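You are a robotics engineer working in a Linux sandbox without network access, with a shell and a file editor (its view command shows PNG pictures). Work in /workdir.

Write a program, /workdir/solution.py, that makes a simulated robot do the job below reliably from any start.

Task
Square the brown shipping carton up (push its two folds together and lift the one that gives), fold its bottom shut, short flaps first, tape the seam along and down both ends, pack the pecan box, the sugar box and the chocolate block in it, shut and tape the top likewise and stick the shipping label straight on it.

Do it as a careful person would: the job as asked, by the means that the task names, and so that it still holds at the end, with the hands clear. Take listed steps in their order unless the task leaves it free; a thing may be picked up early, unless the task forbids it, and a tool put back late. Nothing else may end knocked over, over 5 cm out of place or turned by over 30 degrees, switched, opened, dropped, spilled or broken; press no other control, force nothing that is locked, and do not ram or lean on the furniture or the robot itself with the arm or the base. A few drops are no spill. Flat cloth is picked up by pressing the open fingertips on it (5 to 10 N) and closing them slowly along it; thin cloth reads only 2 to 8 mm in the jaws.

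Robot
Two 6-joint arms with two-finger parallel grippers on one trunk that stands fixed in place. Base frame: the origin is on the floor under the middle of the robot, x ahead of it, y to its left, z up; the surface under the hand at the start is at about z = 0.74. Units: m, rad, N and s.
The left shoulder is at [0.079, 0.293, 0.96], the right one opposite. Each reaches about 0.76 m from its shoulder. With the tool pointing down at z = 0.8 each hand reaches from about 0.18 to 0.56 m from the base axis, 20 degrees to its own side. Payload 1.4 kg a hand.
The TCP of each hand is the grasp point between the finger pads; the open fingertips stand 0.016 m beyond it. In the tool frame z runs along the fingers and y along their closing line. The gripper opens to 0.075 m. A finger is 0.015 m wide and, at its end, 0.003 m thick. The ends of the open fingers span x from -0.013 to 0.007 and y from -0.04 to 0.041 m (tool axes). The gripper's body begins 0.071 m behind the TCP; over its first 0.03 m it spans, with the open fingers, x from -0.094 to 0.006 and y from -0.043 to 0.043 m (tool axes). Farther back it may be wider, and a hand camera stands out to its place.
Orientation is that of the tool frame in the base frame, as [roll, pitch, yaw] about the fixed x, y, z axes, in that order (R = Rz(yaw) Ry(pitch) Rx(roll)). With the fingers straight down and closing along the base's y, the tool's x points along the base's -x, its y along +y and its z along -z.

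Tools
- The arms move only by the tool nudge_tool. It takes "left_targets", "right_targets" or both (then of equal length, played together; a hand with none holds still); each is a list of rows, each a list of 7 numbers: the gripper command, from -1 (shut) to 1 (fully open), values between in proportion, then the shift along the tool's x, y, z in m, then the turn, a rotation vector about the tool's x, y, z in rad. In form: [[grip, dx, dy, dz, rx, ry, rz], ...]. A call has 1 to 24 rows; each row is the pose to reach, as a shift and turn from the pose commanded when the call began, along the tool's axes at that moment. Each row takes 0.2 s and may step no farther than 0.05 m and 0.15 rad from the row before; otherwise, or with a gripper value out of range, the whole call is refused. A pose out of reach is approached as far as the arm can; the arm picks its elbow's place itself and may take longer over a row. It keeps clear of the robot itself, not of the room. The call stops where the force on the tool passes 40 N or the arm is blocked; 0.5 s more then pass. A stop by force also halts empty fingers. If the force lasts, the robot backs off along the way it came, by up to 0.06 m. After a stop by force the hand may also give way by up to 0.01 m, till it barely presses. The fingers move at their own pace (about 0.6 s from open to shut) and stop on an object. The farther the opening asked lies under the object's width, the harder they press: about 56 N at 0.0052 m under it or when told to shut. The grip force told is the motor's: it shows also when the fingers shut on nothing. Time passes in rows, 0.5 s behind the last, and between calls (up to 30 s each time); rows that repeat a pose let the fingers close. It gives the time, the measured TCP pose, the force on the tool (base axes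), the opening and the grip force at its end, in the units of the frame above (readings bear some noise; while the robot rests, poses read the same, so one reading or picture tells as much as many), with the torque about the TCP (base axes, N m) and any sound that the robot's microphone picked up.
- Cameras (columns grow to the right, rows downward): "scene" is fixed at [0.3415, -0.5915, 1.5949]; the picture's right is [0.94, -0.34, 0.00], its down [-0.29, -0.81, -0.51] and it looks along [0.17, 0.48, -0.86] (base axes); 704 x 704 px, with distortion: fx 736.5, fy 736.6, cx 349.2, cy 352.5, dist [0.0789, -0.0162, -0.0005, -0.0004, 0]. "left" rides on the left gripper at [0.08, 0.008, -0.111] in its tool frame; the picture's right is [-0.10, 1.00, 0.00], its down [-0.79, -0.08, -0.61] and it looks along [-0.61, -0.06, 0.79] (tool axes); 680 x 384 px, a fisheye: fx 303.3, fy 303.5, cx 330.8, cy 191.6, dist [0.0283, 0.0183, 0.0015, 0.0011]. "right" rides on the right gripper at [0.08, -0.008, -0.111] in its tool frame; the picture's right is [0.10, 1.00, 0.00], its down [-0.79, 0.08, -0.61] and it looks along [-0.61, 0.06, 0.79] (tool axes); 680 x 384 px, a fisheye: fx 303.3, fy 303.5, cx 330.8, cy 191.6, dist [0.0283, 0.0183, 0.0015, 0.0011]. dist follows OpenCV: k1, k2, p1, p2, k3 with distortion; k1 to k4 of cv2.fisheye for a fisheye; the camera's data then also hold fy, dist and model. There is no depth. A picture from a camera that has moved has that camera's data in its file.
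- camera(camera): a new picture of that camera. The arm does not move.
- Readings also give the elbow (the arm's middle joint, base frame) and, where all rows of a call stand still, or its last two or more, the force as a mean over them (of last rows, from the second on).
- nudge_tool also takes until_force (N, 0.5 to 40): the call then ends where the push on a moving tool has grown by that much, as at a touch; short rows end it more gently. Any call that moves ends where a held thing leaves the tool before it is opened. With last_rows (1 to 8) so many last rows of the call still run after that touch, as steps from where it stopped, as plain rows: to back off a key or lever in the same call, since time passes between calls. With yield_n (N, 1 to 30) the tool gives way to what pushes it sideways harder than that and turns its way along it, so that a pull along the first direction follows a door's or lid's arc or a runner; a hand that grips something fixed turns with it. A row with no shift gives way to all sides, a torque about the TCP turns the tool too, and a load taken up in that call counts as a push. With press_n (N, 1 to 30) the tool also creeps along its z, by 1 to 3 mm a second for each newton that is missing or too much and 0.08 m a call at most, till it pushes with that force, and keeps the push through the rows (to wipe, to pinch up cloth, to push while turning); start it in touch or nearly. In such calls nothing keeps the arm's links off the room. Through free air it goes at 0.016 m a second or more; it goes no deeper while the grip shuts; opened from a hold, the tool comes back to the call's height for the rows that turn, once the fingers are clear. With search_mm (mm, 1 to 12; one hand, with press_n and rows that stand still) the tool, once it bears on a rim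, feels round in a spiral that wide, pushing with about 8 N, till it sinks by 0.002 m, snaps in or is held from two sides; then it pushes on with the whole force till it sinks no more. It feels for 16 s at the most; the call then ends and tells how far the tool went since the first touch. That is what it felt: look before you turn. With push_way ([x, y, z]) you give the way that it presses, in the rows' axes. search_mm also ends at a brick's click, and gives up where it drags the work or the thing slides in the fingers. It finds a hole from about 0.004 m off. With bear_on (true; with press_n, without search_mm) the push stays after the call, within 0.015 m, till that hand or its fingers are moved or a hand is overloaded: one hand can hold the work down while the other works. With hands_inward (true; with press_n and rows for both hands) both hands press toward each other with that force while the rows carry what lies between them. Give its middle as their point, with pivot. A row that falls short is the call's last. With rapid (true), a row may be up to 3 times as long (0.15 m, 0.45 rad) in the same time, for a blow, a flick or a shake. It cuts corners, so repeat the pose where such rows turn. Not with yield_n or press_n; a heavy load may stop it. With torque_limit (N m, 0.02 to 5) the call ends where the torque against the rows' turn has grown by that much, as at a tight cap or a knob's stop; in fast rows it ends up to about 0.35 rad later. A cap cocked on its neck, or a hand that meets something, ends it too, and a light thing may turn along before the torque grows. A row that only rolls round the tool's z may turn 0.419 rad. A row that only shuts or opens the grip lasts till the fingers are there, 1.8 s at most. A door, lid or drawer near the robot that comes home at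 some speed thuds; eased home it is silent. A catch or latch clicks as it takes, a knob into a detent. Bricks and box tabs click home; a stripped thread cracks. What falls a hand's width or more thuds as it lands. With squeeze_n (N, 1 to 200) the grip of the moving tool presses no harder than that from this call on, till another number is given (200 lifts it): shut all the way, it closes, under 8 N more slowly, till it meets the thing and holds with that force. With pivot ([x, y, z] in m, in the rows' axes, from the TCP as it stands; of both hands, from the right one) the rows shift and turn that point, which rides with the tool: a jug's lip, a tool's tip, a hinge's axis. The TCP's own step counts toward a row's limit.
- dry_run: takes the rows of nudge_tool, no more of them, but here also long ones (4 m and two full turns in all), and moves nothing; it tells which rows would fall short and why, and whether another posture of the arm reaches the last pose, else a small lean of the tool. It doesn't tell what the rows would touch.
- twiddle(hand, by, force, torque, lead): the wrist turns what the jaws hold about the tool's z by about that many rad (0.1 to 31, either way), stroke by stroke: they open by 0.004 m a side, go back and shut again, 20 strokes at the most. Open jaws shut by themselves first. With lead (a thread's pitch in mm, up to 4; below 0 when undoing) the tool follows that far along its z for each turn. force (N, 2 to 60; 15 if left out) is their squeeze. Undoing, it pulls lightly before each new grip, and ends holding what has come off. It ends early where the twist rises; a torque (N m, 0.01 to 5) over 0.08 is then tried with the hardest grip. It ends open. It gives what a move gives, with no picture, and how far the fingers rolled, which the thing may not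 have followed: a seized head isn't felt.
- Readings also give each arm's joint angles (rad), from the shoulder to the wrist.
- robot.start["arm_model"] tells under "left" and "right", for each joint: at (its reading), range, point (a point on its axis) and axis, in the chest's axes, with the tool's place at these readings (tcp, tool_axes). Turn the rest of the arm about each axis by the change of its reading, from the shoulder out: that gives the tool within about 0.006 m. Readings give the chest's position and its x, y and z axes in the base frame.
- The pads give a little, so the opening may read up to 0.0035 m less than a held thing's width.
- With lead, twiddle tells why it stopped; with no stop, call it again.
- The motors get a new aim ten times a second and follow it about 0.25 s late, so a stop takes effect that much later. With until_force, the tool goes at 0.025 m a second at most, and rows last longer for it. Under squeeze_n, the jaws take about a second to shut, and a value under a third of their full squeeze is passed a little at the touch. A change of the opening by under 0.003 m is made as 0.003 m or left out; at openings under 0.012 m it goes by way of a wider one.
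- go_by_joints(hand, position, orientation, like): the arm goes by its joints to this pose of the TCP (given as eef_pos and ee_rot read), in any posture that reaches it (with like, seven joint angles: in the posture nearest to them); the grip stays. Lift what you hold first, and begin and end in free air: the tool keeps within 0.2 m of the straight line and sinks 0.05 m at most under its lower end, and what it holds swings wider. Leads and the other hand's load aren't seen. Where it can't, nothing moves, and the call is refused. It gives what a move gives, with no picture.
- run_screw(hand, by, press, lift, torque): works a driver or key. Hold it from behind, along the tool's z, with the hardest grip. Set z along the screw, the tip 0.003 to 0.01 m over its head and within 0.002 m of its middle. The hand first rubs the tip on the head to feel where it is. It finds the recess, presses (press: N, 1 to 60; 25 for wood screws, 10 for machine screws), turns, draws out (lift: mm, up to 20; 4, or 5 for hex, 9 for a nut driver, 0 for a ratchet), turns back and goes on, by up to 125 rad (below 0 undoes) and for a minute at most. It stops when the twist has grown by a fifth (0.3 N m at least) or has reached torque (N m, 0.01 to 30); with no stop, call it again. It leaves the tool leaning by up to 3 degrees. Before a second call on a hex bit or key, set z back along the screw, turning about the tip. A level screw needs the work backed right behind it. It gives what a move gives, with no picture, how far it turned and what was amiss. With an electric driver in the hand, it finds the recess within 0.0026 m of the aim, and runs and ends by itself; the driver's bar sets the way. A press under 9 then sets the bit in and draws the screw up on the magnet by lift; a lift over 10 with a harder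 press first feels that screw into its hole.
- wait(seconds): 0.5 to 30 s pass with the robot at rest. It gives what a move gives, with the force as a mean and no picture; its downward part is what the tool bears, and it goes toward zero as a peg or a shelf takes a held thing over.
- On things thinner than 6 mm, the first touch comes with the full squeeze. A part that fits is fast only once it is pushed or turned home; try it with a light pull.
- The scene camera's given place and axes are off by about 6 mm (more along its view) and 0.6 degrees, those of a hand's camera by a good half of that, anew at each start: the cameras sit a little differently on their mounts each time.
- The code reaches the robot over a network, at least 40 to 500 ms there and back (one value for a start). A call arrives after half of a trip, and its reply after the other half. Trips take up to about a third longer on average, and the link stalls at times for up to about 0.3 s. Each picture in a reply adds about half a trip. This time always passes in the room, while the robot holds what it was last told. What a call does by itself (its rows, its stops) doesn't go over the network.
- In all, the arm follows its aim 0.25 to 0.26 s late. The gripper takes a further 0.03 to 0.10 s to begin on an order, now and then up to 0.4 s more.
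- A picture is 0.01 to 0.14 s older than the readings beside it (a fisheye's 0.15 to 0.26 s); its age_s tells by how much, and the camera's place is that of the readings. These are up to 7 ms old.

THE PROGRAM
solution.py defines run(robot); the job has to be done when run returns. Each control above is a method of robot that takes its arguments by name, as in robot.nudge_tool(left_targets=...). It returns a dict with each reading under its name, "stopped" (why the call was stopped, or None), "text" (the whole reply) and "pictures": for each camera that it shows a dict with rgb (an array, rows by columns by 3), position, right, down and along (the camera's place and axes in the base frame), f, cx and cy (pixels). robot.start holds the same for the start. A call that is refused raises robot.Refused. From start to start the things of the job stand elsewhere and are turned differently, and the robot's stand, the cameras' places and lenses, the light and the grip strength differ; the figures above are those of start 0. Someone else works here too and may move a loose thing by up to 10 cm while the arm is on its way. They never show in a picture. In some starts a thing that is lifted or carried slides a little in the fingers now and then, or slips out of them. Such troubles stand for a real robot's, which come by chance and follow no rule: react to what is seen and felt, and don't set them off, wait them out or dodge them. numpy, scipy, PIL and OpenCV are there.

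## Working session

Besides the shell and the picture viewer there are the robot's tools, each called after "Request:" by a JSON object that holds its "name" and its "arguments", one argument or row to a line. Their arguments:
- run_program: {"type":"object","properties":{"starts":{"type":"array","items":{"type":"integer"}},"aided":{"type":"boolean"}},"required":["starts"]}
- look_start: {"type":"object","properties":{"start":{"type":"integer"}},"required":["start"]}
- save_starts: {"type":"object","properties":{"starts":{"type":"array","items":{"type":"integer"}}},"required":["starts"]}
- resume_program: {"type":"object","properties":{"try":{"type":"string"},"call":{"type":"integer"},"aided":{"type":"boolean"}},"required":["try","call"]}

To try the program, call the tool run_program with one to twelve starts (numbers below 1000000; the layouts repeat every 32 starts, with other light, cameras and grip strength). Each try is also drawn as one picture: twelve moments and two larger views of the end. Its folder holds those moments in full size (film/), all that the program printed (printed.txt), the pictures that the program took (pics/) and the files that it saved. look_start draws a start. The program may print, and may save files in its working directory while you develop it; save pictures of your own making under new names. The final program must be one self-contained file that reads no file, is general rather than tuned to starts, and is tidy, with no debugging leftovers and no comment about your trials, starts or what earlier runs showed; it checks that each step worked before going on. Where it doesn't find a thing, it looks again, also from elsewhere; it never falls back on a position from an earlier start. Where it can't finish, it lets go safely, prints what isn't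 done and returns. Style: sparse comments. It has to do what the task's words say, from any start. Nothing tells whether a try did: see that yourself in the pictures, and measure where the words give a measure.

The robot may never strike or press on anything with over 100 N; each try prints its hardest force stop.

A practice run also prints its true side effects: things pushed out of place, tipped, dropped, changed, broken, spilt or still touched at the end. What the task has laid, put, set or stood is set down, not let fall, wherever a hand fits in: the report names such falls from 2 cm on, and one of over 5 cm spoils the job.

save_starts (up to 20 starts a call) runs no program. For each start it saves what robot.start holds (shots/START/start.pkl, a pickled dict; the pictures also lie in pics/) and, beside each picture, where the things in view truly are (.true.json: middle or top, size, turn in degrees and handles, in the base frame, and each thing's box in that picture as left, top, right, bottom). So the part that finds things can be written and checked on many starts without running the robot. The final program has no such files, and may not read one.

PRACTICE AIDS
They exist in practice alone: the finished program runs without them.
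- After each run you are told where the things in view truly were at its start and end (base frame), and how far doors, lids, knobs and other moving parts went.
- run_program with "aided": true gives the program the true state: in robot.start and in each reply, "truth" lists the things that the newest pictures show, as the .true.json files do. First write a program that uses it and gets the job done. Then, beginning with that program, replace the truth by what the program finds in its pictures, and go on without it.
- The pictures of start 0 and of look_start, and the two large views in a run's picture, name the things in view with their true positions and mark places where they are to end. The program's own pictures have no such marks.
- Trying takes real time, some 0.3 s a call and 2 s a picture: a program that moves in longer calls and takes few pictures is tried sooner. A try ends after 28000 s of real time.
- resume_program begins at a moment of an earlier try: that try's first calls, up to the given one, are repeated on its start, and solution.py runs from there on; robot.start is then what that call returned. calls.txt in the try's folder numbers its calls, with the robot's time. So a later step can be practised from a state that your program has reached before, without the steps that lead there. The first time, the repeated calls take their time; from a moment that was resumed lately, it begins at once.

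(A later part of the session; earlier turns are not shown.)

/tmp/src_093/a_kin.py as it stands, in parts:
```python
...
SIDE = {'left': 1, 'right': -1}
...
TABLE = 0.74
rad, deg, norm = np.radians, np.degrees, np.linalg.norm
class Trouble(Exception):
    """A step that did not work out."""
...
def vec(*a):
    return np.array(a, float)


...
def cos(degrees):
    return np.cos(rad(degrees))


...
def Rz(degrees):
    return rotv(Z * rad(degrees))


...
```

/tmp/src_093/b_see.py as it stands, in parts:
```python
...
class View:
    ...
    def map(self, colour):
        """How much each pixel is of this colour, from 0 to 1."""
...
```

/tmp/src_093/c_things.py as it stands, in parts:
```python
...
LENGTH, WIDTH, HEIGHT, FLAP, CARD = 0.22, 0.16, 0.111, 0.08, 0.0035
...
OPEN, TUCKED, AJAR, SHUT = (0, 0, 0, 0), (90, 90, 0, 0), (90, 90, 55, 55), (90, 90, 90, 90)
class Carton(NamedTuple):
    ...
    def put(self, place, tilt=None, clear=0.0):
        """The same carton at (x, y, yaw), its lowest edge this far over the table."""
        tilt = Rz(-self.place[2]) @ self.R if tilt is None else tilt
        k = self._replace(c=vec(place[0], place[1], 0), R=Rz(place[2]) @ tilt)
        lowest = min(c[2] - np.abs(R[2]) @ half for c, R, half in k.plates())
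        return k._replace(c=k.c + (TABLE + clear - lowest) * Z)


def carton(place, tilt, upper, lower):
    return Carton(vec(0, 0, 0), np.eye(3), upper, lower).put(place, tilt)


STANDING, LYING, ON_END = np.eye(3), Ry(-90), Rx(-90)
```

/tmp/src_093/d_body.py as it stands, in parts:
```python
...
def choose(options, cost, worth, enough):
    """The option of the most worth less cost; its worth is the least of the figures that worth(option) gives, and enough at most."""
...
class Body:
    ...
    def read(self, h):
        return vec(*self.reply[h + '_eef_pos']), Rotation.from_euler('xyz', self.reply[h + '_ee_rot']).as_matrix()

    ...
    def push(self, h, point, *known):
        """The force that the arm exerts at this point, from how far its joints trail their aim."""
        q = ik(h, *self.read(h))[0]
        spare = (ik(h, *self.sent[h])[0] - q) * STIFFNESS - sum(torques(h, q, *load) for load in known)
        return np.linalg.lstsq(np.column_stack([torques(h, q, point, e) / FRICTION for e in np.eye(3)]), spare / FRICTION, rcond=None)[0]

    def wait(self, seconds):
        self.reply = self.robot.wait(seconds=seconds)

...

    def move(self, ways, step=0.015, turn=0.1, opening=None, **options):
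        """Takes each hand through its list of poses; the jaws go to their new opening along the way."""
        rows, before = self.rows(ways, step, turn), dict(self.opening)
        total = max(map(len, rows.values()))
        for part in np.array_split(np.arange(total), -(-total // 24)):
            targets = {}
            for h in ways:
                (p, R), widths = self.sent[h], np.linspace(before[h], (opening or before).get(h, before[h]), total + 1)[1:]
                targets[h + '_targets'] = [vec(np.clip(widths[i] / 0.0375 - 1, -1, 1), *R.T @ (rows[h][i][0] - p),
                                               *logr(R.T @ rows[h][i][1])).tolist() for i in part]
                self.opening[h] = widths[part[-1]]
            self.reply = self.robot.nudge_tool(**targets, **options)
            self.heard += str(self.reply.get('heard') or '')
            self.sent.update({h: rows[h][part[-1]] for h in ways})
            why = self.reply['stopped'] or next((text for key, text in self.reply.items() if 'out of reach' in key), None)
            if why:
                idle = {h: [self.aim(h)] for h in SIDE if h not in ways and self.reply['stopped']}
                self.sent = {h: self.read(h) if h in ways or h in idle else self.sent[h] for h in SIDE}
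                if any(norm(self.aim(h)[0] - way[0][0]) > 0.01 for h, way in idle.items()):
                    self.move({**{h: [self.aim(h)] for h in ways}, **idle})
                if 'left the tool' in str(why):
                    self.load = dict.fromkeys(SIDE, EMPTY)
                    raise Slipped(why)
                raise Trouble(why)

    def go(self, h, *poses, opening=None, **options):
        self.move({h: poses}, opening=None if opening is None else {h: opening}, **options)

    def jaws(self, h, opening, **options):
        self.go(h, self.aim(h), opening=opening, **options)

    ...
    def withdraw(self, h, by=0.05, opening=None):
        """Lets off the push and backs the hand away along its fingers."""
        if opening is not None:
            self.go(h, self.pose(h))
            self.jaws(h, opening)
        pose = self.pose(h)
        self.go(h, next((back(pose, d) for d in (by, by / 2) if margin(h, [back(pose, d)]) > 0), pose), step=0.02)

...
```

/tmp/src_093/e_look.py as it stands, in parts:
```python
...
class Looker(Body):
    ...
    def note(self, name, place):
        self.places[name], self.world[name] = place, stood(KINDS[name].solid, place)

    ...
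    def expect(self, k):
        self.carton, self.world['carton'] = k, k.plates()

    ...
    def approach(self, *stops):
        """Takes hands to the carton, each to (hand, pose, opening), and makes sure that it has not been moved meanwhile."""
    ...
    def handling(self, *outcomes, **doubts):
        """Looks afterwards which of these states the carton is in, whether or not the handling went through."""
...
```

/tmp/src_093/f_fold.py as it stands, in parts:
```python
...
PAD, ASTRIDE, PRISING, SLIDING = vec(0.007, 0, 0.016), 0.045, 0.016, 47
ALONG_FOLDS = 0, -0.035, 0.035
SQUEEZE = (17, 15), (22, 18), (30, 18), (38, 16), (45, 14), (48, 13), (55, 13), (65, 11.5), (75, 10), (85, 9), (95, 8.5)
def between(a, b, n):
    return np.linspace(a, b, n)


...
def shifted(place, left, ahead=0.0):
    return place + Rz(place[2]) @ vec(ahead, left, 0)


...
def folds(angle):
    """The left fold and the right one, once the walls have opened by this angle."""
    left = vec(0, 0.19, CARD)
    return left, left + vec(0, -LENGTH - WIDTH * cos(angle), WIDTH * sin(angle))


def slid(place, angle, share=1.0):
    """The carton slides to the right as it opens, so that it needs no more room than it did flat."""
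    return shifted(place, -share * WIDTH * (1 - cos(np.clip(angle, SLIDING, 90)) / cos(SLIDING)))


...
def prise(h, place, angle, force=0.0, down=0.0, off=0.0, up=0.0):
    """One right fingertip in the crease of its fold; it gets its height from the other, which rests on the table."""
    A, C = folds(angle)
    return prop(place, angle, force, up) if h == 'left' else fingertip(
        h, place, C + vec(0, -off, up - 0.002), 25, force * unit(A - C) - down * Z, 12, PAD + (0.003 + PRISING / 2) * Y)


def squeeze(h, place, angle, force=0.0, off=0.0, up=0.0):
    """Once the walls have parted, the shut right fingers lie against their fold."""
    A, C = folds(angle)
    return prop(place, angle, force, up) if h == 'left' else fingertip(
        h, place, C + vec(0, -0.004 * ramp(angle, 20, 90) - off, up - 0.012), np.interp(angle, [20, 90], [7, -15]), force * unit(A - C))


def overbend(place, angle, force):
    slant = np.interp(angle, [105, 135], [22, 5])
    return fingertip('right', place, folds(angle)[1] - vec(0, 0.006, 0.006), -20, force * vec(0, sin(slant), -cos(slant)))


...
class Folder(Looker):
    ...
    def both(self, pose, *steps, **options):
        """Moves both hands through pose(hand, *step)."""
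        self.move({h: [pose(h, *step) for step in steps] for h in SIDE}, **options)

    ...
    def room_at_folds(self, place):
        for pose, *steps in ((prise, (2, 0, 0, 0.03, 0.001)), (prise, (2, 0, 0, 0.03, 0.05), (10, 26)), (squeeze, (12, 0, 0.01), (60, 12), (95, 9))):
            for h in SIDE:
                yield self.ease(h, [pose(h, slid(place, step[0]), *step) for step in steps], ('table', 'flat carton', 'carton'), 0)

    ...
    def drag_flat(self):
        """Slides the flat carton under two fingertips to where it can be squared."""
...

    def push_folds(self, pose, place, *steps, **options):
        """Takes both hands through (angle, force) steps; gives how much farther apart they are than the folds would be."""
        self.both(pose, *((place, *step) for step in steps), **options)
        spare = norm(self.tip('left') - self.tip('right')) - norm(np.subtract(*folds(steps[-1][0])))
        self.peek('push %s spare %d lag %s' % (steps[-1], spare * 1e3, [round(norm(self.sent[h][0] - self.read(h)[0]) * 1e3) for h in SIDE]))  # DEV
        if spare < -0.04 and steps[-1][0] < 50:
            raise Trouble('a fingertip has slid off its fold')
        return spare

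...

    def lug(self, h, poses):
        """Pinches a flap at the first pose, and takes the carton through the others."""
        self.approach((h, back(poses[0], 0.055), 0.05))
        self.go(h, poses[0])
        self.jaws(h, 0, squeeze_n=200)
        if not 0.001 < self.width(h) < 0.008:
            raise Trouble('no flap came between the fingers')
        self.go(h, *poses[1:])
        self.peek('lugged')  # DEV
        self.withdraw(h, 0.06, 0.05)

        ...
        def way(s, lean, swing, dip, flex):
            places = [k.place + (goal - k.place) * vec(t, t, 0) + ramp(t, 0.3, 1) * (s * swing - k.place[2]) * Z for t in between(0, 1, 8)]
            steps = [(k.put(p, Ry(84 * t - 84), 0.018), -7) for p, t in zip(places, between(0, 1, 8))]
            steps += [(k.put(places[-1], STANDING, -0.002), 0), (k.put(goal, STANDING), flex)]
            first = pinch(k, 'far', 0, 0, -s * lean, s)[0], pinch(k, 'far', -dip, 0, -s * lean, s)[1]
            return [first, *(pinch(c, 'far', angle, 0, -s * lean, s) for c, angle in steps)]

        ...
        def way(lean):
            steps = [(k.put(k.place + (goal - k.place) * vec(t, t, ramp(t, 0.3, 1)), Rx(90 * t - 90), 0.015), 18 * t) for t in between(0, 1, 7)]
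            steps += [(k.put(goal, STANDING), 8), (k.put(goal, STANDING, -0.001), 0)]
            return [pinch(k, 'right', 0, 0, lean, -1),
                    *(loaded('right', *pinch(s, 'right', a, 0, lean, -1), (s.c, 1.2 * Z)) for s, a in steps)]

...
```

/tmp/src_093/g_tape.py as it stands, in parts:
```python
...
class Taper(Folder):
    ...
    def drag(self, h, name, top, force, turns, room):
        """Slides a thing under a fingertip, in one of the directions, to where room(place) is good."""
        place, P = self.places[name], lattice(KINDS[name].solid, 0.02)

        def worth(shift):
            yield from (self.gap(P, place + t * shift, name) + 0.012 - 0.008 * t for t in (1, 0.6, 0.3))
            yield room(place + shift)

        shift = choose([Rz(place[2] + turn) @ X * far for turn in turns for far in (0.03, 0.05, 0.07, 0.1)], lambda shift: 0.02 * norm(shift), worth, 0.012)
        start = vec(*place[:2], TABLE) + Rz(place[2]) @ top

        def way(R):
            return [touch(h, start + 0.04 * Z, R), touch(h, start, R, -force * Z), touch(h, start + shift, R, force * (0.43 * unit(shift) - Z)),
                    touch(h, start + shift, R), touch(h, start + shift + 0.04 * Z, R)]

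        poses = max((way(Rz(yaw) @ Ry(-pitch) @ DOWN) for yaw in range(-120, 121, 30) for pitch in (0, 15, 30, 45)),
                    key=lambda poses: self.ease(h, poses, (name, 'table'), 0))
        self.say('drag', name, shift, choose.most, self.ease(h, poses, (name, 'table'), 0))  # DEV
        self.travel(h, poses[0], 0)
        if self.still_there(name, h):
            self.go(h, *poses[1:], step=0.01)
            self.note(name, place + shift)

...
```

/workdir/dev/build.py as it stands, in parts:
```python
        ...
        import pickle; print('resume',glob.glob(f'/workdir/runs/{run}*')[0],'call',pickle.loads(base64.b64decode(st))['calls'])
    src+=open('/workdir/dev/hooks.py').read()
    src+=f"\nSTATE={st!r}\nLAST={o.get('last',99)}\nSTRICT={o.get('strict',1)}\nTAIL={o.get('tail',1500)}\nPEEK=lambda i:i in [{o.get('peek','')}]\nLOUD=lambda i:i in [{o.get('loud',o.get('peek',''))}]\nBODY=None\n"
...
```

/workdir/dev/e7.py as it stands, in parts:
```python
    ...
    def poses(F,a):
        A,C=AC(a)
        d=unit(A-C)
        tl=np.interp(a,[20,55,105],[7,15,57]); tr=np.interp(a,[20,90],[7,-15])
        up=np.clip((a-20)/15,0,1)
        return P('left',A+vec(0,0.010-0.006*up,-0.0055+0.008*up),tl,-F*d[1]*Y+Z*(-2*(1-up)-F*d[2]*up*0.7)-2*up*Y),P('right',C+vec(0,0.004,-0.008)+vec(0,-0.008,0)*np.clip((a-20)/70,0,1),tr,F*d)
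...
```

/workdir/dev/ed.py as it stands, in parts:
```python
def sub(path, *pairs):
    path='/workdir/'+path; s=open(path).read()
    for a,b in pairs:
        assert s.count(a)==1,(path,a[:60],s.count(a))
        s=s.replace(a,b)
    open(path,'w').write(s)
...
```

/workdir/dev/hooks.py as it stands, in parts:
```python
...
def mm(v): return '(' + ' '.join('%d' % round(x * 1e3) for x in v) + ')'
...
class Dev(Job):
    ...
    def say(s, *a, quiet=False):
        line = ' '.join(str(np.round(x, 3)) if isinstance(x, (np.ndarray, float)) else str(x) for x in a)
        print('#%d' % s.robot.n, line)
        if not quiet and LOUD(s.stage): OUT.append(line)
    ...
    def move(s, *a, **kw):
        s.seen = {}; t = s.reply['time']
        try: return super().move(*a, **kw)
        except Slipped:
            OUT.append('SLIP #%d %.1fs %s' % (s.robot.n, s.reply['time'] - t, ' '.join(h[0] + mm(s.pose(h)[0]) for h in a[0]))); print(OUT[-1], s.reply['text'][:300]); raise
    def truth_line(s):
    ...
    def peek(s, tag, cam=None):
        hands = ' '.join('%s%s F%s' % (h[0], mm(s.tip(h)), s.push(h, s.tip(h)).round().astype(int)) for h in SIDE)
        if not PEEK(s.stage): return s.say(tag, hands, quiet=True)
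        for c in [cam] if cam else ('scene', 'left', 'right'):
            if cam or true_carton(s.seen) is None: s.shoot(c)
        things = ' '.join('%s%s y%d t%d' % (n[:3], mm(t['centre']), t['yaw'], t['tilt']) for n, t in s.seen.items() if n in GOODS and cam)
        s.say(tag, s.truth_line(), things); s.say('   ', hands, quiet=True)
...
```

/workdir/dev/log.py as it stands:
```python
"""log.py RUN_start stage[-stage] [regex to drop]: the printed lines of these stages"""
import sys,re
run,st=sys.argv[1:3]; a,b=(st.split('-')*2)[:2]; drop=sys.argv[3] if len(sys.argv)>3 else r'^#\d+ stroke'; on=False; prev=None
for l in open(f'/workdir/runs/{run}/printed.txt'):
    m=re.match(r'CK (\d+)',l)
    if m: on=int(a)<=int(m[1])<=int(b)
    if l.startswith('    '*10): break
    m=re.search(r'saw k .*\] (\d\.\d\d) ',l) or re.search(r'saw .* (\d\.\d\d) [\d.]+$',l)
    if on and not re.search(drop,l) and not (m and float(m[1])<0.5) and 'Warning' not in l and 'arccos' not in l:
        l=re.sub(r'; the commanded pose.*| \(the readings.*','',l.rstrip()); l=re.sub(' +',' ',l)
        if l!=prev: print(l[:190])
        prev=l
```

Request:
{"name": "run_program", "arguments": {
  "starts": [3],
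  "aided": true
}}

```text
start 3: the program ran to its end; ended at 95 s after 55 calls; force stops 0; side effects: none; picture: runs/094_start3/film.png
truly, at the start (base frame, m): brown shipping carton middle [0.493, 0.048, 0.742], turned -87.0 degrees; pecan box middle [0.471, 0.261, 0.762], turned -88.0 degrees; brown shipping carton inside top [0.443, 0.045, 0.823], turned -87.0 degrees; sugar box middle [0.371, -0.305, 0.762], turned 99.0 degrees; chocolate block middle [0.356, 0.277, 0.753], turned 84.0 degrees; shipping label middle [0.606, 0.274, 0.815], turned -68.0 degrees; brown shipping carton left bottom flap middle [0.399, 0.073, 0.748], turned to 0.0 degrees (shut 90.0, open 0.0); brown shipping carton back bottom flap middle [0.406, -0.117, 0.751], turned to 0.0 degrees (shut 90.0, open 0.0); brown shipping carton front bottom flap middle [0.396, 0.043, 0.742], turned to 0.0 degrees (shut 90.0, open 0.0); brown shipping carton right bottom flap middle [0.411, -0.147, 0.745], turned to -0.0 degrees (shut 90.0, open 0.0); brown shipping carton left wall middle [0.491, 0.078, 0.748], turned to 2.0 degrees (shut 90.0, open 0.0); brown shipping carton back wall middle [0.502, -0.111, 0.751], turned to 178.0 degrees (shut 90.0, open 0.0); brown shipping carton right wall middle [0.504, -0.142, 0.745], turned to 2.0 degrees (shut 90.0, open 0.0); brown shipping carton left top flap middle [0.583, 0.084, 0.748], turned to 0.0 degrees (shut 90.0, open 0.0); label feeder middle [0.63, 0.283, 0.777], turned -68.0 degrees; brown shipping carton front top flap middle [0.589, 0.054, 0.742], turned to 0.0 degrees (shut 90.0, open 0.0)
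truly, at the end (base frame, m): brown shipping carton middle [0.498, 0.045, 0.742], turned -87.0 degrees; pecan box middle [0.471, 0.261, 0.762], turned -88.0 degrees; brown shipping carton inside top [0.449, 0.042, 0.823], turned -87.0 degrees; sugar box middle [0.371, -0.305, 0.762], turned 99.0 degrees; chocolate block middle [0.356, 0.277, 0.753], turned 84.0 degrees; shipping label middle [0.606, 0.274, 0.815], turned -68.0 degrees; brown shipping carton left bottom flap middle [0.405, 0.07, 0.748], turned to 0.3 degrees (shut 90.0, open 0.0); brown shipping carton front bottom flap middle [0.402, 0.04, 0.742], turned to 0.0 degrees (shut 90.0, open 0.0); brown shipping carton left wall middle [0.497, 0.075, 0.748], turned to 2.0 degrees (shut 90.0, open 0.0); brown shipping carton left top flap middle [0.589, 0.079, 0.748], turned to 0.0 degrees (shut 90.0, open 0.0); brown shipping carton back bottom flap middle [0.41, -0.12, 0.751], turned to 0.0 degrees (shut 90.0, open 0.0); brown shipping carton back wall middle [0.506, -0.115, 0.751], turned to 178.0 degrees (shut 90.0, open 0.0); brown shipping carton right bottom flap middle [0.416, -0.15, 0.745], turned to 0.0 degrees (shut 90.0, open 0.0); brown shipping carton right wall middle [0.508, -0.145, 0.745], turned to 2.0 degrees (shut 90.0, open 0.0); brown shipping carton back top flap middle [0.603, -0.11, 0.751], turned to 0.0 degrees (shut 90.0, open 0.0); brown shipping carton right top flap middle [0.6, -0.14, 0.745], turned to -0.0 degrees (shut 90.0, open 0.0)
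truly, parts that move: brown shipping carton left bottom flap turns from 90 (shut) to 0 (open) degrees: 0 at the start, 0 to 0.4 on the way, 0.3 at the end; brown shipping carton back bottom flap turns from 90 (shut) to 0 (open) degrees: 0 at the start, 0 to 0 on the way, 0 at the end; brown shipping carton front bottom flap turns from 90 (shut) to 0 (open) degrees: 0 at the start, 0 to 0.1 on the way, 0 at the end; brown shipping carton right bottom flap turns from 90 (shut) to 0 (open) degrees: -0 at the start, -0 to -0 on the way, 0 at the end; brown shipping carton left wall turns from 90 (shut) to 0 (open) degrees: 2 at the start, 2 to 2 on the way, 2 at the end; brown shipping carton back wall turns from 90 (shut) to 0 (open) degrees: 178 at the start, 178 to 178 on the way, 178 at the end; brown shipping carton right wall turns from 90 (shut) to 0 (open) degrees: 2 at the start, 2 to 2 on the way, 2 at the end; brown shipping carton left top flap turns from 90 (shut) to 0 (open) degrees: 0 at the start, 0 to 0 on the way, 0 at the end
he tool's z of: [1.92, -2.269]
chest position: [0.0001, -0.0, 0.9598]
chest axes: [[1.0, 0.0002, 0.0], [-0.0002, 1.0, 0.0], [0.0, 0.0, 1.0]]
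stops so far: 8
stopped in row 7 (left hand): the arm was blocked (hand on something outside); the commanded pose is now the measu
                                                                                                                                                                                                                                                                                                                                                                                                                                                                                                                                                                                                                                                                                                                                                                                                                                                                                                                                                                                                                                                                                                                                                                                                                                                                                                                                                                                                                                              
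24/15/0 None stopped in row 13 (left hand): the arm was blocked (hand on so f=24 dt=3.8 want 189
24/5/0 None stopped in row 19 (left hand): the arm was blocked (hand on so f=24 dt=9.6 want 189
8/15/0 8 62 10 6 10 stopped in row 5 (left hand): the arm was blocked (hand on som f=16 dt=2.2 want 63
4/15/0 12 89 16 9 14 stopped in row 3 (left hand): the arm was blocked (hand on som f=16 dt=1.8 want 31
2/15/0 12 89 16 10 14 stopped in row 2 (left hand): the arm was blocked (hand on som f=14 dt=1.7 want 15
2/3/0 12 89 16 10 13 stopped in row 6 (left hand): the arm was blocked (hand on som f=14 dt=2.5 want 15
4/15/6 12 89 16 10 13 stopped in row 9 (left hand): the arm was blocked (hand on som f=16 dt=3.1 want 31
24/40/0 None stopped in row 7 (left hand): the arm was blocked (hand on som f=24 dt=2.6 want 189
calls 55 time 95 real 165
```

```bash
cd /workdir; python3 dev/log.py 093_start11 1 | cut -c1-150 | head -70
```

```text
CK 1 call 39 time 51 real 137
#44 saw flat ca (503 43 26) e(-12 12 2) 0.90 3.3
#44 flat [ 0.503 0.043 25.867] -> [0.46 0. 0. ] 0.009
#51 saw flat ca (503 48 26) e(-12 17 2) 0.76 2.0
#59 saw flat ca (470 0 -3) e(-11 14 2) 0.89 3.4
#59 flat [ 0.47 -0. -2.887] -> [0.46 0. 0. ] 0.009
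#59 at folds [ 0.471 0.014 -2.887] 0.012
#65 saw k (472 0 -4) sk-87 [ 0 1 0 -1] 0.99 2.7 | c(481 -14 747) y-4 th2
stopped in row 4 (right hand): the force on the tool passed its limit at 40 N
#69 handling:1007 square:1251 part_walls:1213 push_folds:1201 both:1147 move:2080 move:768
#81 saw k (472 22 -4) sk-87 [ 0 1 -1 0] 1.00 3.5 | c(484 10 747) y-5 th2
square the carton up: the carton is not square
#81 work:2013 square:1262
#93 saw flat ca (472 24 -4) e(-12 14 2) 0.88 3.3
#93 flat [ 0.472 0.024 -3.804] -> [0.46 0. 0. ] 0.009
#99 saw flat ca (472 24 -4) e(-12 15 1) 0.75 2.2
#107 saw flat ca (464 7 2) e(-11 14 2) 0.87 3.1
#107 flat [0.464 0.007 1.893] -> [0.46 0. 0. ] 0.009
#107 at folds [0.464 0.02 1.893] 0.011
#113 saw k (466 8 1) sk-87 [0 0 0 0] 0.97 2.5 | c(475 -6 747) y0 th2
#117 push (2, 8, 3) spare 9 lag [23, 25] l(456 217 738) F[ 1 -4 -9] r(472 -172 745) F[ 0 6 -3]
#118 push (8, 22) spare -1 lag [71, 91] l(456 211 739) F[ 1 -17 -9] r(471 -165 760) F[ 0 19 0]
#119 push (33, 18) spare 1 lag [53, 61] l(456 213 738) F[ 1 -13 -9] r(471 -140 832) F[ 0 15 -5]
#122 seated l(456 216 738) F[ 1 -6 -9] r(468 -161 764) F[ 0 9 -1]
#123 push (17, 15) spare -3 lag [43, 76] l(456 214 738) F[ 1 -10 -9] r(469 -156 777) F[ 0 13 -2]
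#124 push (22, 18) spare -5 lag [54, 90] l(456 213 739) F[ 1 -13 -9] r(469 -150 793) F[ 0 17 -4]
#125 push (30, 18) spare -3 lag [53, 91] l(456 213 738) F[ 1 -12 -9] r(469 -142 813) F[ 0 17 -5]
#126 push (38, 16) spare -3 lag [45, 79] l(456 214 738) F[ 1 -11 -9] r(469 -128 837) F[ 1 15 -7]
#127 push (45, 14) spare -3 lag [37, 66] l(456 215 738) F[ 1 -9 -9] r(469 -113 855) F[ 1 13 -8]
#128 push (48, 13) spare -7 lag [70, 59] l(459 212 743) F[ 0 -12 4] r(470 -106 863) F[ 1 11 -8]
stopped in row 2 (right hand): the force on the tool passed its limit at 40 N
#129 handling:1007 square:1258 push_folds:1201 both:1147 move:2080 move:768
#141 saw k (446 24 2) sk-59 [-1 1 -1 1] 0.91 2.8 | c(457 14 785) y0 th30
#141 saw k (446 25 2) sk-59 [-1 1 -1 1] 0.91 2.8 | c(457 14 785) y0 th30
square the carton up: the carton is not square
#141 work:2013 square:1262
#148 at folds [0.481 0.029 1.997] 0.003
#153 saw k (447 28 1) sk-59 [-1 1 -1 -1] 0.80 1.8 | c(457 14 785) y0 th30
#155 seated l(473 219 738) F[ 1 -4 -8] r(492 -136 820) F[ 0 9 -5]
stopped in row 4 (left hand): the force on the tool passed its limit at 40 N
#156 handling:1007 square:1258 push_folds:1201 both:1147 move:2080 move:768
#168 saw k (428 47 -2) sk-60 [-1 1 -3 2] 0.89 3.5 | c(439 37 785) y-3 th30
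#168 saw k (428 48 -2) sk-60 [ 0 0 -3 1] 0.89 3.6 | c(439 37 785) y-3 th30
square the carton up: the carton is not square
#168 work:2013 square:1262
#175 at folds [ 0.463 0.05 -1.549] 0.001
#180 saw k (429 53 -2) sk-60 [-1 1 -2 1] 0.77 2.1 | c(439 37 785) y-3 th30
#182 seated l(467 242 737) F[ 1 -5 -8] r(462 -116 817) F[ 1 9 -5]
#183 push (30, 18) spare -14 lag [57, 84] l(467 239 738) F[ 0 -12 -8] r(467 -101 833) F[ 3 17 -10]
stopped in row 1 (left hand): the force on the tool passed its limit at 40 N
#184 handling:1007 square:1258 push_folds:1201 both:1147 move:2080 move:768
#196 saw k (426 77 4) sk-59 [-1 -1 -2 2] 0.89 3.3 | c(438 68 786) y1 th31
#196 saw k (426 77 4) sk-59 [-1 -1 -3 2] 0.88 3.3 | c(438 68 786) y1 th31
square the carton up: the carton is not square
#196 work:2013 square:1262
Not done: square the carton up; stand it bottom up; fold the bottom's short flaps; shut and tape the bottom; turn the carton over; pack the pecan box;
```

```bash
cd /workdir; python3 dev/log.py 093_start10 1 | cut -c1-130 | sed -n '16,70p'; for r in runs/09[0-3]_*; do echo -n "$(basename $r): "; grep -a "saw k" $r/printed.txt | grep -a -o "c([0-9 -]*) y[-0-9]* th[0-9]*" | awk '{gsub(/\)/,"",$3); s=($3>860?"S":"L") $5; if (s!=p) printf "%s ", s; p=s}' | cut -c1-70; echo; done
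```

```text
#78 push (38, 16) spare -2 lag [52, 69] l(319 164 739) F[ 7 -14 -17] r(448 -157 831) F[-4 12 -5]
#79 push (45, 14) spare -2 lag [39, 58] l(318 163 738) F[ 7 -12 -17] r(444 -144 847) F[-3 10 -6]
#80 push (48, 13) spare -10 lag [92, 58] l(334 154 747) F[ 2 -10 6] r(448 -145 856) F[-3 10 -7]
stopped in row 2 (left hand): the arm was blocked (hand on something outside)
#81 handling:1007 square:1258 push_folds:1201 both:1147 move:2080 move:768
#93 saw k (408 -9 18) sk-55 [1 0 1 1] 0.90 2.7 | c(416 -19 788) y16 th33
#93 saw k (408 -5 18) sk-56 [ 0 -2 -1 -2] 0.88 2.6 | c(416 -19 788) y16 th33
square the carton up: the carton is not square
#93 work:2013 square:1262
#100 at folds [ 0.408 -0.01 18.317] -0.003
#105 saw k (409 -5 18) sk-56 [0 0 2 2] 0.96 1.7 | c(416 -19 788) y16 th33
#107 seated l(344 176 737) F[ 3 -5 -8] r(458 -154 829) F[-2 8 -5]
#108 push (38, 16) spare -10 lag [36, 72] l(345 176 739) F[ 4 -10 -9] r(463 -134 850) F[ -2 13 -10]
#109 push (45, 14) spare -12 lag [26, 60] l(345 176 738) F[ 4 -8 -9] r(459 -117 867) F[ -1 10 -11]
#110 push (48, 13) spare -25 lag [69, 60] l(358 169 753) F[ 3 -10 1] r(461 -110 877) F[ -1 9 -13]
#111 push (55, 13) spare -60 lag [53, 56] l(369 157 761) F[ 2 -7 3] r(453 -69 897) F[ 0 6 -13]
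#112 push (65, 11.5) spare -114 lag [2, 36] l(385 134 787) F[-2 2 2] r(430 -37 894) F[ 0 1 -9]
#113 push (75, 10) spare -100 lag [4, 18] l(378 141 780) F[-2 4 3] r(415 -27 889) F[ 1 0 -5]
#114 push (85, 9) spare -82 lag [6, 9] l(373 148 773) F[-3 6 4] r(405 -16 884) F[ 1 1 -3]
#115 push (95, 8.5) spare -78 lag [9, 9] l(370 151 771) F[-5 9 4] r(394 9 882) F[ 1 0 -3]
#119 over 110 l(326 219 822) F[-4 7 1] r(377 53 855) F[ 1 3 -14]
#126 saw k (414 -19 13) sk-21 [ 1 -1 2 1] 0.84 3.4 | c(421 -31 818) y10 th68
square the carton up: the carton is not square
#126 work:2013 square:1262
#133 at folds [ 0.423 -0.054 13.111] 0.012
#138 saw k (415 -17 11) sk-23 [1 0 2 0] 0.82 1.6 | c(421 -31 818) y10 th68
#140 seated l(407 98 783) F[-1 1 1] r(422 -99 871) F[ 1 1 -2]
#141 push (75, 10) spare -94 lag [3, 11] l(405 99 784) F[-2 2 3] r(419 -89 875) F[ 1 1 -2]
#142 push (85, 9) spare -81 lag [5, 12] l(402 107 780) F[-1 2 1] r(415 -68 879) F[ 1 1 -2]
#143 push (95, 8.5) spare -84 lag [9, 7] l(400 108 778) F[-3 5 1] r(410 -34 881) F[ 1 0 -2]
#147 over 111 l(363 180 832) F[-4 7 0] r(395 5 855) F[ 1 3 -14]
#154 saw k (429 -70 10) sk-22 [0 1 2 1] 0.92 3.6 | c(434 -82 817) y8 th66
square the carton up: the carton is not square
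#154 work:2013 square:1262
#161 at folds [ 0.436 -0.104 10.433] 0.012
#166 saw k (428 -68 9) sk-24 [0 2 2 1] 0.87 2.1 | c(434 -82 817) y8 th66
#168 seated l(427 45 788) F[0 0 0] r(432 -153 869) F[ 1 1 -2]
#169 push (75, 10) spare -97 lag [2, 12] l(426 48 791) F[0 0 0] r(428 -141 874) F[ 1 2 -2]
#170 push (85, 9) spare -83 lag [5, 13] l(425 57 786) F[ 0 -1 -1] r(426 -119 879) F[ 1 1 -2]
#171 push (95, 8.5) spare -83 lag [9, 9] l(424 59 784) F[-1 2 0] r(423 -89 881) F[ 1 1 -3]
#175 over 111 l(388 130 837) F[-3 6 0] r(412 -50 855) F[ 2 3 -14]
#182 saw k (441 -126 8) sk-23 [-1 4 0 2] 0.91 3.7 | c(443 -139 817) y5 th65
square the carton up: the carton is not square
#182 work:2013 square:1262
Not done: square the carton up; stand it bottom up; fold the bottom's short flaps; shut and tape the bottom; turn the carton over;
090_start0: Lth2 Lth8 

090_start1: Lth2 Lth9 

090_start10: Lth2 Lth9 

090_start11: Lth2 Lth45 

090_start2: Lth2 Lth46 

090_start3: Lth2 Lth46 

090_start8: Lth2 Lth49 Lth50 

090_start9: Lth2 Lth9 

091_start0: Lth2 

091_start1: Lth2 

091_start10: Lth2 

091_start9: Lth2 

092_start0: Lth2 Lth92 Sth88 

092_start10: Lth2 Lth92 Sth87 

092_start11: Lth2 Lth86 Sth80 

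092_start9: 
093_start0: Lth2 Lth87 Sth84 Sth87 Lth87 

093_start1: Lth2 Lth87 Sth82 Sth87 Lth87 Lth89 Lth90 

093_start10: Lth2 Lth33 Lth68 Lth66 Lth65 

093_start11: Lth2 Lth30 Lth31 

093_start19: Lth2 Lth10 Lth5 Lth4 

093_start2: Lth2 Lth88 Sth85 Sth87 Lth87 

093_start22: Lth2 Lth81 Lth92 Sth90 Sth87 Lth87 

093_start3: Lth2 Lth86 Sth80 Sth87 Lth87 

093_start8: Lth2 Lth83 Sth76 Sth61 Sth70 Sth71 Sth60 Sth70 Sth62 Sth72 Sth61 

093_start9: Lth2 Lth75 Lth92 Sth87 Lth87 
```

```bash
cd /workdir; cat dev/ed.py; python3 - <<'E'
exec(open('/workdir/dev/ed.py').read())
sub('src/d_body.py',
("""    def move(self, ways, step=0.015, turn=0.1, opening=None, **options):
        \"\"\"Takes each hand through its list of poses; the jaws go to their new opening along the way.\"\"\"
        rows, before = self.rows(ways, step, turn), dict(self.opening)
        total = max(map(len, rows.values()))
""","""    def move(self, ways, step=0.015, turn=0.1, opening=None, at_once=False, **options):
        \"\"\"Takes each hand through its list of poses; the jaws go to their new opening along the way.

        A hard push has to pass within one call (at_once): an arm that ends a call far behind its aim counts as blocked.
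        \"\"\"
        rows, before = self.rows(ways, step, turn), dict(self.opening)
        total = max(map(len, rows.values()))
        if at_once and total > 24 and step < 0.04:
            return self.move(ways, 1.1 * step, min(0.14, 1.1 * turn), opening, at_once, **options)
"""))
between('src/f_fold.py','    def push_folds(','    def lug(','''    def push_folds(self, pose, *steps, step=0.012):
        """Takes both hands through (place, angle, force) steps; gives how much farther apart they are than the folds would be."""
        self.both(pose, *steps, step=step, at_once=True)
        spare = norm(self.tip('left') - self.tip('right')) - norm(np.subtract(*folds(steps[-1][1])))
        self.peek('push %s spare %d lag %s' % (steps[-1][1:], spare * 1e3, [round(norm(self.sent[h][0] - self.read(h)[0]) * 1e3) for h in SIDE]))  # DEV
        if spare < -0.04 and steps[-1][1] < SLIDING:
            raise Trouble('a fingertip has slid off its fold')
        return spare

    def part_walls(self, place):
        """Pushes the flat carton's folds together and lifts the right one."""
        self.approach(*((h, prise(h, place, 2, 0, 0, 0.03, 0.05), opening) for h, opening in (('left', 0), ('right', PRISING))))
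        self.both(prise, (place, 2, 0, 0, 0.03, 0.018))
        self.both(prise, (place, 2, 0, 5, 0.03), step=0.005)
        self.both(prise, (place, 2, 0, 3, 0.03), (place, 2, 2, 3), (place, 2, 8, 3), step=0.003)
        shut = self.push_folds(prise, (place, 7, 14), (place, 7, 17))
        spare = self.push_folds(prise, *((place, *step) for step in ((8, 22), (9, 27), (12, 27), (22, 22), (33, 18))), step=0.009)
        self.both(prise, (place, 20, 12), (place, 12, 5), (place, 12, 0, 0, 0.02))
        if spare > shut + 0.008:
            raise Trouble('the folds do not give')
        self.jaws('right', 0)

    def bend_over(self, place):
        """Holds the walls well past upright, so that they spring back to square."""
        tip = (self.tip('right') - vec(*place[:2], TABLE)) @ Rz(place[2])
        angle = 180 - deg(np.arcsin(np.clip((tip[2] + 0.008) / WIDTH, 0.8, 0.96)))
        place = shifted(place, tip[1] + 0.006 - folds(angle)[1][1])
        self.go('right', overbend(place, angle, 8))
        self.withdraw('left', 0.1)
        self.go('right', *(overbend(place, a, 10) for a in between(angle, 139, 4)[1:]))
        self.wait(30)
        self.peek('over %d' % angle)  # DEV
        self.go('right', *(overbend(place, *step) for step in ((110, 5), (90, 0, 0.005), (75, 0, 0.04))))

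    def square(self):
        angle = 90 + self.carton.skew if self.carton else 0
        flat, angle = angle < 8.5, max(angle, 12)
        if flat:
            if self.carton:
                self.note('flat carton', self.carton.place)
                del self.world['carton']
            self.carton = None
            place = self.drag_flat()
            del self.world['flat carton']
            self.expect(carton(place, LYING, OPEN, OPEN)._replace(skew=-88.0).put(place))
        place, share = shifted(self.carton.place, 0.014 + WIDTH / 2 * (cos(90 + self.carton.skew) - 1)), np.interp(angle, [15, 35], [1, 0])
        outcomes = [self.carton._replace(skew=float(a - 90)).put(shifted(slid(place, a + 30, share), WIDTH / 2 * (1 - cos(a)))) for a in (90, 65, 40, 10)]
        place = shifted(place, 0, choose(ALONG_FOLDS, lambda a: 0.05 * abs(a), lambda a: self.room_at_folds(shifted(place, 0, a)), 0.012))
        self.say('at folds', place, choose.most)  # DEV
        with self.handling(*outcomes, skew=12):
            if flat:
                self.part_walls(place)
            else:
                self.approach(*((h, squeeze(h, place, angle, 0, 0.03, 0.06), 0) for h in SIDE))
                self.both(squeeze, (place, angle, 0, 0.03, 0.018), (place, angle, 0, 0.03), step=0.008)
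            self.both(squeeze, (place, angle, 0, 0.012), (place, angle, 3), step=0.008)
            self.peek('seated')  # DEV
            for low, high in ((0, SLIDING), (SLIDING, 80), (80, 100)):
                steps = [(slid(place, a, share), a, min(force, 3 + 2.5 * (a - angle))) for a, force in SQUEEZE if max(low, angle) < a < high]
                if steps and self.push_folds(squeeze, *steps, step=0.009) > 0.035:
                    raise Trouble('the folds do not give')
            self.bend_over(place)
        if not -5 < self.carton.skew < 8:
            raise Trouble('the carton is not square')

''')
sub('src/f_fold.py',("""def overbend(place, angle, force):""","""def overbend(place, angle, force, up=0.0):"""),
("folds(angle)[1] - vec(0, 0.006, 0.006), -20","folds(angle)[1] + vec(0, -0.006, up - 0.006), -20"))
sub('src/g_tape.py',("self.go(h, *poses[1:], step=0.01)\n","self.go(h, *poses[1:], step=0.01, at_once=True)\n"))
sub('dev/hooks.py',("""        except Slipped:
""","""        except Trouble as e:
            if not isinstance(e, Slipped):
                print('STOP', ' '.join('%s%s f%s' % (h[0], mm(s.tip(h)), np.round(s.reply[h + '_contact_force']).astype(int)) for h in SIDE), s.reply['text'].split('stops so far')[-1][:400].replace('\\n', ' ')); raise
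"""),
("hands = ' '.join('%s%s F%s' % (h[0], mm(s.tip(h)), s.push(h, s.tip(h)).round().astype(int)) for h in SIDE)","hands = ' '.join('%s%s F%s f%s' % (h[0], mm(s.tip(h)), s.push(h, s.tip(h)).round().astype(int), np.round(s.reply[h + '_contact_force']).astype(int)) for h in SIDE)"))
E
sed -n '/def move/,/def truth_line/p' dev/hooks.py; python3 dev/build.py last=2 peek=1 loud=99 strict=0 tail=300
```

```text
def sub(path, *pairs):
    path='/workdir/'+path; s=open(path).read()
    for a,b in pairs:
        assert s.count(a)==1,(path,a[:60],s.count(a))
        s=s.replace(a,b)
    open(path,'w').write(s)
def between(path,a,b,new):
    path='/workdir/'+path; s=open(path).read(); i=s.index(a); j=s.index(b,i) if b else len(s); open(path,'w').write(s[:i]+new+s[j:])
    def move(s, *a, **kw):
        s.seen = {}; t = s.reply['time']
        try: return super().move(*a, **kw)
        except Trouble as e:
            if not isinstance(e, Slipped):
                print('STOP', ' '.join('%s%s f%s' % (h[0], mm(s.tip(h)), np.round(s.reply[h + '_contact_force']).astype(int)) for h in SIDE), s.reply['text'].split('stops so far')[-1][:400].replace('\n', ' ')); raise
            OUT.append('SLIP #%d %.1fs %s' % (s.robot.n, s.reply['time'] - t, ' '.join(h[0] + mm(s.pose(h)[0]) for h in a[0]))); print(OUT[-1], s.reply['text'][:300]); raise
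    def truth_line(s):
```

Request:
{"name": "run_program", "arguments": {
  "starts": [10,11,19,8,4,5],
  "aided": true
}}

```text
start 10: the program ran to its end; ended at 203 s after 111 calls; force stops 0; side effects: none; picture: runs/095_start10/film.png
truly, at the start (base frame, m): brown shipping carton middle [0.402, 0.057, 0.742], turned -82.0 degrees; pecan box middle [0.449, 0.386, 0.762], turned -100.0 degrees; brown shipping carton inside top [0.353, 0.049, 0.823], turned -82.0 degrees; sugar box middle [0.401, -0.325, 0.762], turned -86.0 degrees; chocolate block middle [0.408, 0.248, 0.753], turned 94.0 degrees; shipping label middle [0.607, 0.24, 0.815], turned -110.0 degrees; brown shipping carton back bottom flap middle [0.33, -0.116, 0.751], turned to 0.0 degrees (shut 90.0, open 0.0); brown shipping carton front bottom flap middle [0.306, 0.043, 0.742], turned to 0.0 degrees (shut 90.0, open 0.0); brown shipping carton left bottom flap middle [0.306, 0.073, 0.748], turned to 0.0 degrees (shut 90.0, open 0.0); brown shipping carton right bottom flap middle [0.338, -0.145, 0.745], turned to -0.0 degrees (shut 90.0, open 0.0); brown shipping carton back wall middle [0.425, -0.102, 0.751], turned to 178.0 degrees (shut 90.0, open 0.0); brown shipping carton left wall middle [0.397, 0.086, 0.748], turned to 2.0 degrees (shut 90.0, open 0.0); brown shipping carton right wall middle [0.429, -0.132, 0.745], turned to 2.0 degrees (shut 90.0, open 0.0); brown shipping carton left top flap middle [0.489, 0.1, 0.748], turned to 0.0 degrees (shut 90.0, open 0.0); brown shipping carton back top flap middle [0.52, -0.088, 0.751], turned to 0.0 degrees (shut 90.0, open 0.0); brown shipping carton front top flap middle [0.497, 0.071, 0.742], turned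 to 0.0 degrees (shut 90.0, open 0.0)
truly, at the end (base frame, m): brown shipping carton middle [0.346, -0.046, 0.876], turned -82.0 degrees; pecan box middle [0.449, 0.386, 0.762], turned -100.0 degrees; brown shipping carton inside top [0.426, -0.034, 0.926], turned -82.0 degrees; sugar box middle [0.401, -0.325, 0.762], turned -86.0 degrees; chocolate block middle [0.408, 0.248, 0.753], turned 94.0 degrees; shipping label middle [0.607, 0.24, 0.815], turned -110.0 degrees; brown shipping carton left bottom flap middle [0.412, 0.065, 0.969], turned to -0.0 degrees (shut 90.0, open 0.0); brown shipping carton front bottom flap middle [0.346, -0.046, 0.973], turned to 0.2 degrees (shut 90.0, open 0.0); brown shipping carton right bottom flap middle [0.443, -0.156, 0.969], turned to -0.0 degrees (shut 90.0, open 0.0); brown shipping carton left wall middle [0.412, 0.065, 0.876], turned to 81.7 degrees (shut 90.0, open 0.0); brown shipping carton right wall middle [0.443, -0.156, 0.876], turned to 81.7 degrees (shut 90.0, open 0.0); brown shipping carton back bottom flap middle [0.512, -0.045, 0.973], turned to -3.4 degrees (shut 90.0, open 0.0); brown shipping carton left top flap middle [0.412, 0.065, 0.784], turned to -0.0 degrees (shut 90.0, open 0.0); brown shipping carton back wall middle [0.509, -0.046, 0.876], turned to 98.3 degrees (shut 90.0, open 0.0); brown shipping carton front top flap middle [0.346, -0.046, 0.78], turned to 1.3 degrees (shut 90.0, open 0.0); brown shipping carton right top flap middle [0.443, -0.156, 0.784], turned to -0.0 degrees (shut 90.0, open 0.0)
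truly, parts that move: brown shipping carton back bottom flap turns from 90 (shut) to 0 (open) degrees: 0 at the start, -18.6 to 0 on the way, -3.4 at the end; brown shipping carton front bottom flap turns from 90 (shut) to 0 (open) degrees: 0 at the start, 0 to 0.2 on the way, 0.2 at the end; brown shipping carton left bottom flap turns from 90 (shut) to 0 (open) degrees: 0 at the start, 0 to 0 on the way, -0 at the end; brown shipping carton right bottom flap turns from 90 (shut) to 0 (open) degrees: -0 at the start, -0 to -0 on the way, -0 at the end; brown shipping carton back wall turns from 90 (shut) to 0 (open) degrees: 178 at the start, 45.3 to 178 on the way, 98.3 at the end; brown shipping carton left wall turns from 90 (shut) to 0 (open) degrees: 2 at the start, 2 to 134.8 on the way, 81.7 at the end; brown shipping carton right wall turns from 90 (shut) to 0 (open) degrees: 2 at the start, 2 to 134.7 on the way, 81.7 at the end; brown shipping carton left top flap turns from 90 (shut) to 0 (open) degrees: 0 at the start, 0 to 0 on the way, -0 at the end
108 19) sk-3 [ 3  1 -1 -2] 0.85 2.2 | c(431 -121 824) y15 th87 
#103 lugged l(498 -39 986) F[ 0  0 -2] f[-1  2  0] r(311 -303 1013) F[ 1  0 -1] f[-1  0  0]
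#111 saw k (421 -34 11) sk-6 [ 1  1 -1 -2] 0.84 3.1 | c(427 -46 876) y8 th81 bb-3
CK 3 call 111 time 203 real 370
                                                                                                                                                                                                                                                                                                                                                                                                                                                                                                                                                                                                                                                                                                                                                                                                                                                                                                                                                                                                                                                                                                                                                                                                                                                                                                                                                                                                                                                                                                                                                                                                                                                                                                                                                                                                                                                                                                                                                                                                                                                                                                                                                                                                                                                                         
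[0]
[1]
[2]
[3]
calls 111 time 203 real 370

start 11: the program ran to its end; ended at 306 s after 173 calls; force stops 1, the hardest at 40 N; side effects: none; picture: runs/095_start11/film.png
truly, at the start (base frame, m): brown shipping carton middle [0.482, 0.103, 0.742], turned -66.0 degrees; pecan box middle [0.505, 0.355, 0.762], turned -88.0 degrees; brown shipping carton inside top [0.437, 0.083, 0.823], turned -66.0 degrees; sugar box middle [0.373, -0.268, 0.762], turned -101.0 degrees; chocolate block middle [0.41, 0.292, 0.753], turned -95.0 degrees; shipping label middle [0.617, 0.354, 0.815], turned -61.0 degrees; brown shipping carton front bottom flap middle [0.395, 0.063, 0.742], turned to 0.0 degrees (shut 90.0, open 0.0); brown shipping carton left bottom flap middle [0.386, 0.092, 0.748], turned to 0.0 degrees (shut 90.0, open 0.0); brown shipping carton back bottom flap middle [0.461, -0.082, 0.751], turned to 0.0 degrees (shut 90.0, open 0.0); brown shipping carton right bottom flap middle [0.477, -0.108, 0.745], turned to -0.0 degrees (shut 90.0, open 0.0); brown shipping carton left wall middle [0.47, 0.13, 0.748], turned to 2.0 degrees (shut 90.0, open 0.0); brown shipping carton back wall middle [0.548, -0.042, 0.751], turned to 178.0 degrees (shut 90.0, open 0.0); brown shipping carton right wall middle [0.561, -0.07, 0.745], turned to 2.0 degrees (shut 90.0, open 0.0); brown shipping carton left top flap middle [0.554, 0.169, 0.748], turned to 0.0 degrees (shut 90.0, open 0.0); brown shipping carton front top flap middle [0.57, 0.143, 0.742], turned to 0.0 degrees (shut 90.0, open 0.0); brown shipping carton back top flap middle [0.636, -0.003, 0.751], turned to 0.0 degrees (shut 90.0, open 0.0)
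truly, at the end (base frame, m): brown shipping carton middle [0.338, -0.053, 0.876], turned -82.0 degrees; pecan box middle [0.505, 0.355, 0.762], turned -88.0 degrees; brown shipping carton inside top [0.419, -0.041, 0.926], turned -82.0 degrees; sugar box middle [0.373, -0.268, 0.762], turned -101.0 degrees; chocolate block middle [0.41, 0.292, 0.753], turned -95.0 degrees; shipping label middle [0.617, 0.354, 0.815], turned -61.0 degrees; brown shipping carton left bottom flap middle [0.404, 0.064, 0.969], turned to -0.0 degrees (shut 90.0, open 0.0); brown shipping carton front bottom flap middle [0.338, -0.053, 0.973], turned to 0.4 degrees (shut 90.0, open 0.0); brown shipping carton right bottom flap middle [0.435, -0.157, 0.969], turned to 0.1 degrees (shut 90.0, open 0.0); brown shipping carton left wall middle [0.404, 0.064, 0.876], turned to 86.2 degrees (shut 90.0, open 0.0); brown shipping carton right wall middle [0.435, -0.157, 0.876], turned to 86.2 degrees (shut 90.0, open 0.0); brown shipping carton back bottom flap middle [0.503, -0.04, 0.973], turned to -2.9 degrees (shut 90.0, open 0.0); brown shipping carton left top flap middle [0.404, 0.064, 0.784], turned to 0.0 degrees (shut 90.0, open 0.0); brown shipping carton back wall middle [0.501, -0.04, 0.876], turned to 93.8 degrees (shut 90.0, open 0.0); brown shipping carton front top flap middle [0.339, -0.053, 0.78], turned to 1.1 degrees (shut 90.0, open 0.0); brown shipping carton right top flap middle [0.435, -0.157, 0.784], turned to 0.0 degrees (shut 90.0, open 0.0)
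truly, parts that move: brown shipping carton front bottom flap turns from 90 (shut) to 0 (open) degrees: 0 at the start, 0 to 0.4 on the way, 0.4 at the end; brown shipping carton left bottom flap turns from 90 (shut) to 0 (open) degrees: 0 at the start, 0 to 0 on the way, -0 at the end; brown shipping carton back bottom flap turns from 90 (shut) to 0 (open) degrees: 0 at the start, -17 to 0.9 on the way, -2.9 at the end; brown shipping carton right bottom flap turns from 90 (shut) to 0 (open) degrees: -0 at the start, -0 to 0.1 on the way, 0.1 at the end; brown shipping carton left wall turns from 90 (shut) to 0 (open) degrees: 2 at the start, 2 to 135 on the way, 86.2 at the end; brown shipping carton back wall turns from 90 (shut) to 0 (open) degrees: 178 at the start, 45 to 178 on the way, 93.8 at the end; brown shipping carton right wall turns from 90 (shut) to 0 (open) degrees: 2 at the start, 2 to 135 on the way, 86.2 at the end; brown shipping carton left top flap turns from 90 (shut) to 0 (open) degrees: 0 at the start, 0 to 0 on the way, 0 at the end
w k (462 -58 -6) sk2 [ 1  0 -1  0] 0.88 3.3 | c(471 -70 823) y-8 th92 
#165 lugged l(496 -42 980) F[-1  1  0] f[-2  2  0] r(355 -244 1012) F[0 0 0] f[0 1 1]
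#173 saw k (410 -36 9) sk-2 [ 0  0  0 -2] 0.88 3.2 | c(419 -46 876) y8 th86 bb-3
CK 3 call 173 time 306 real 562
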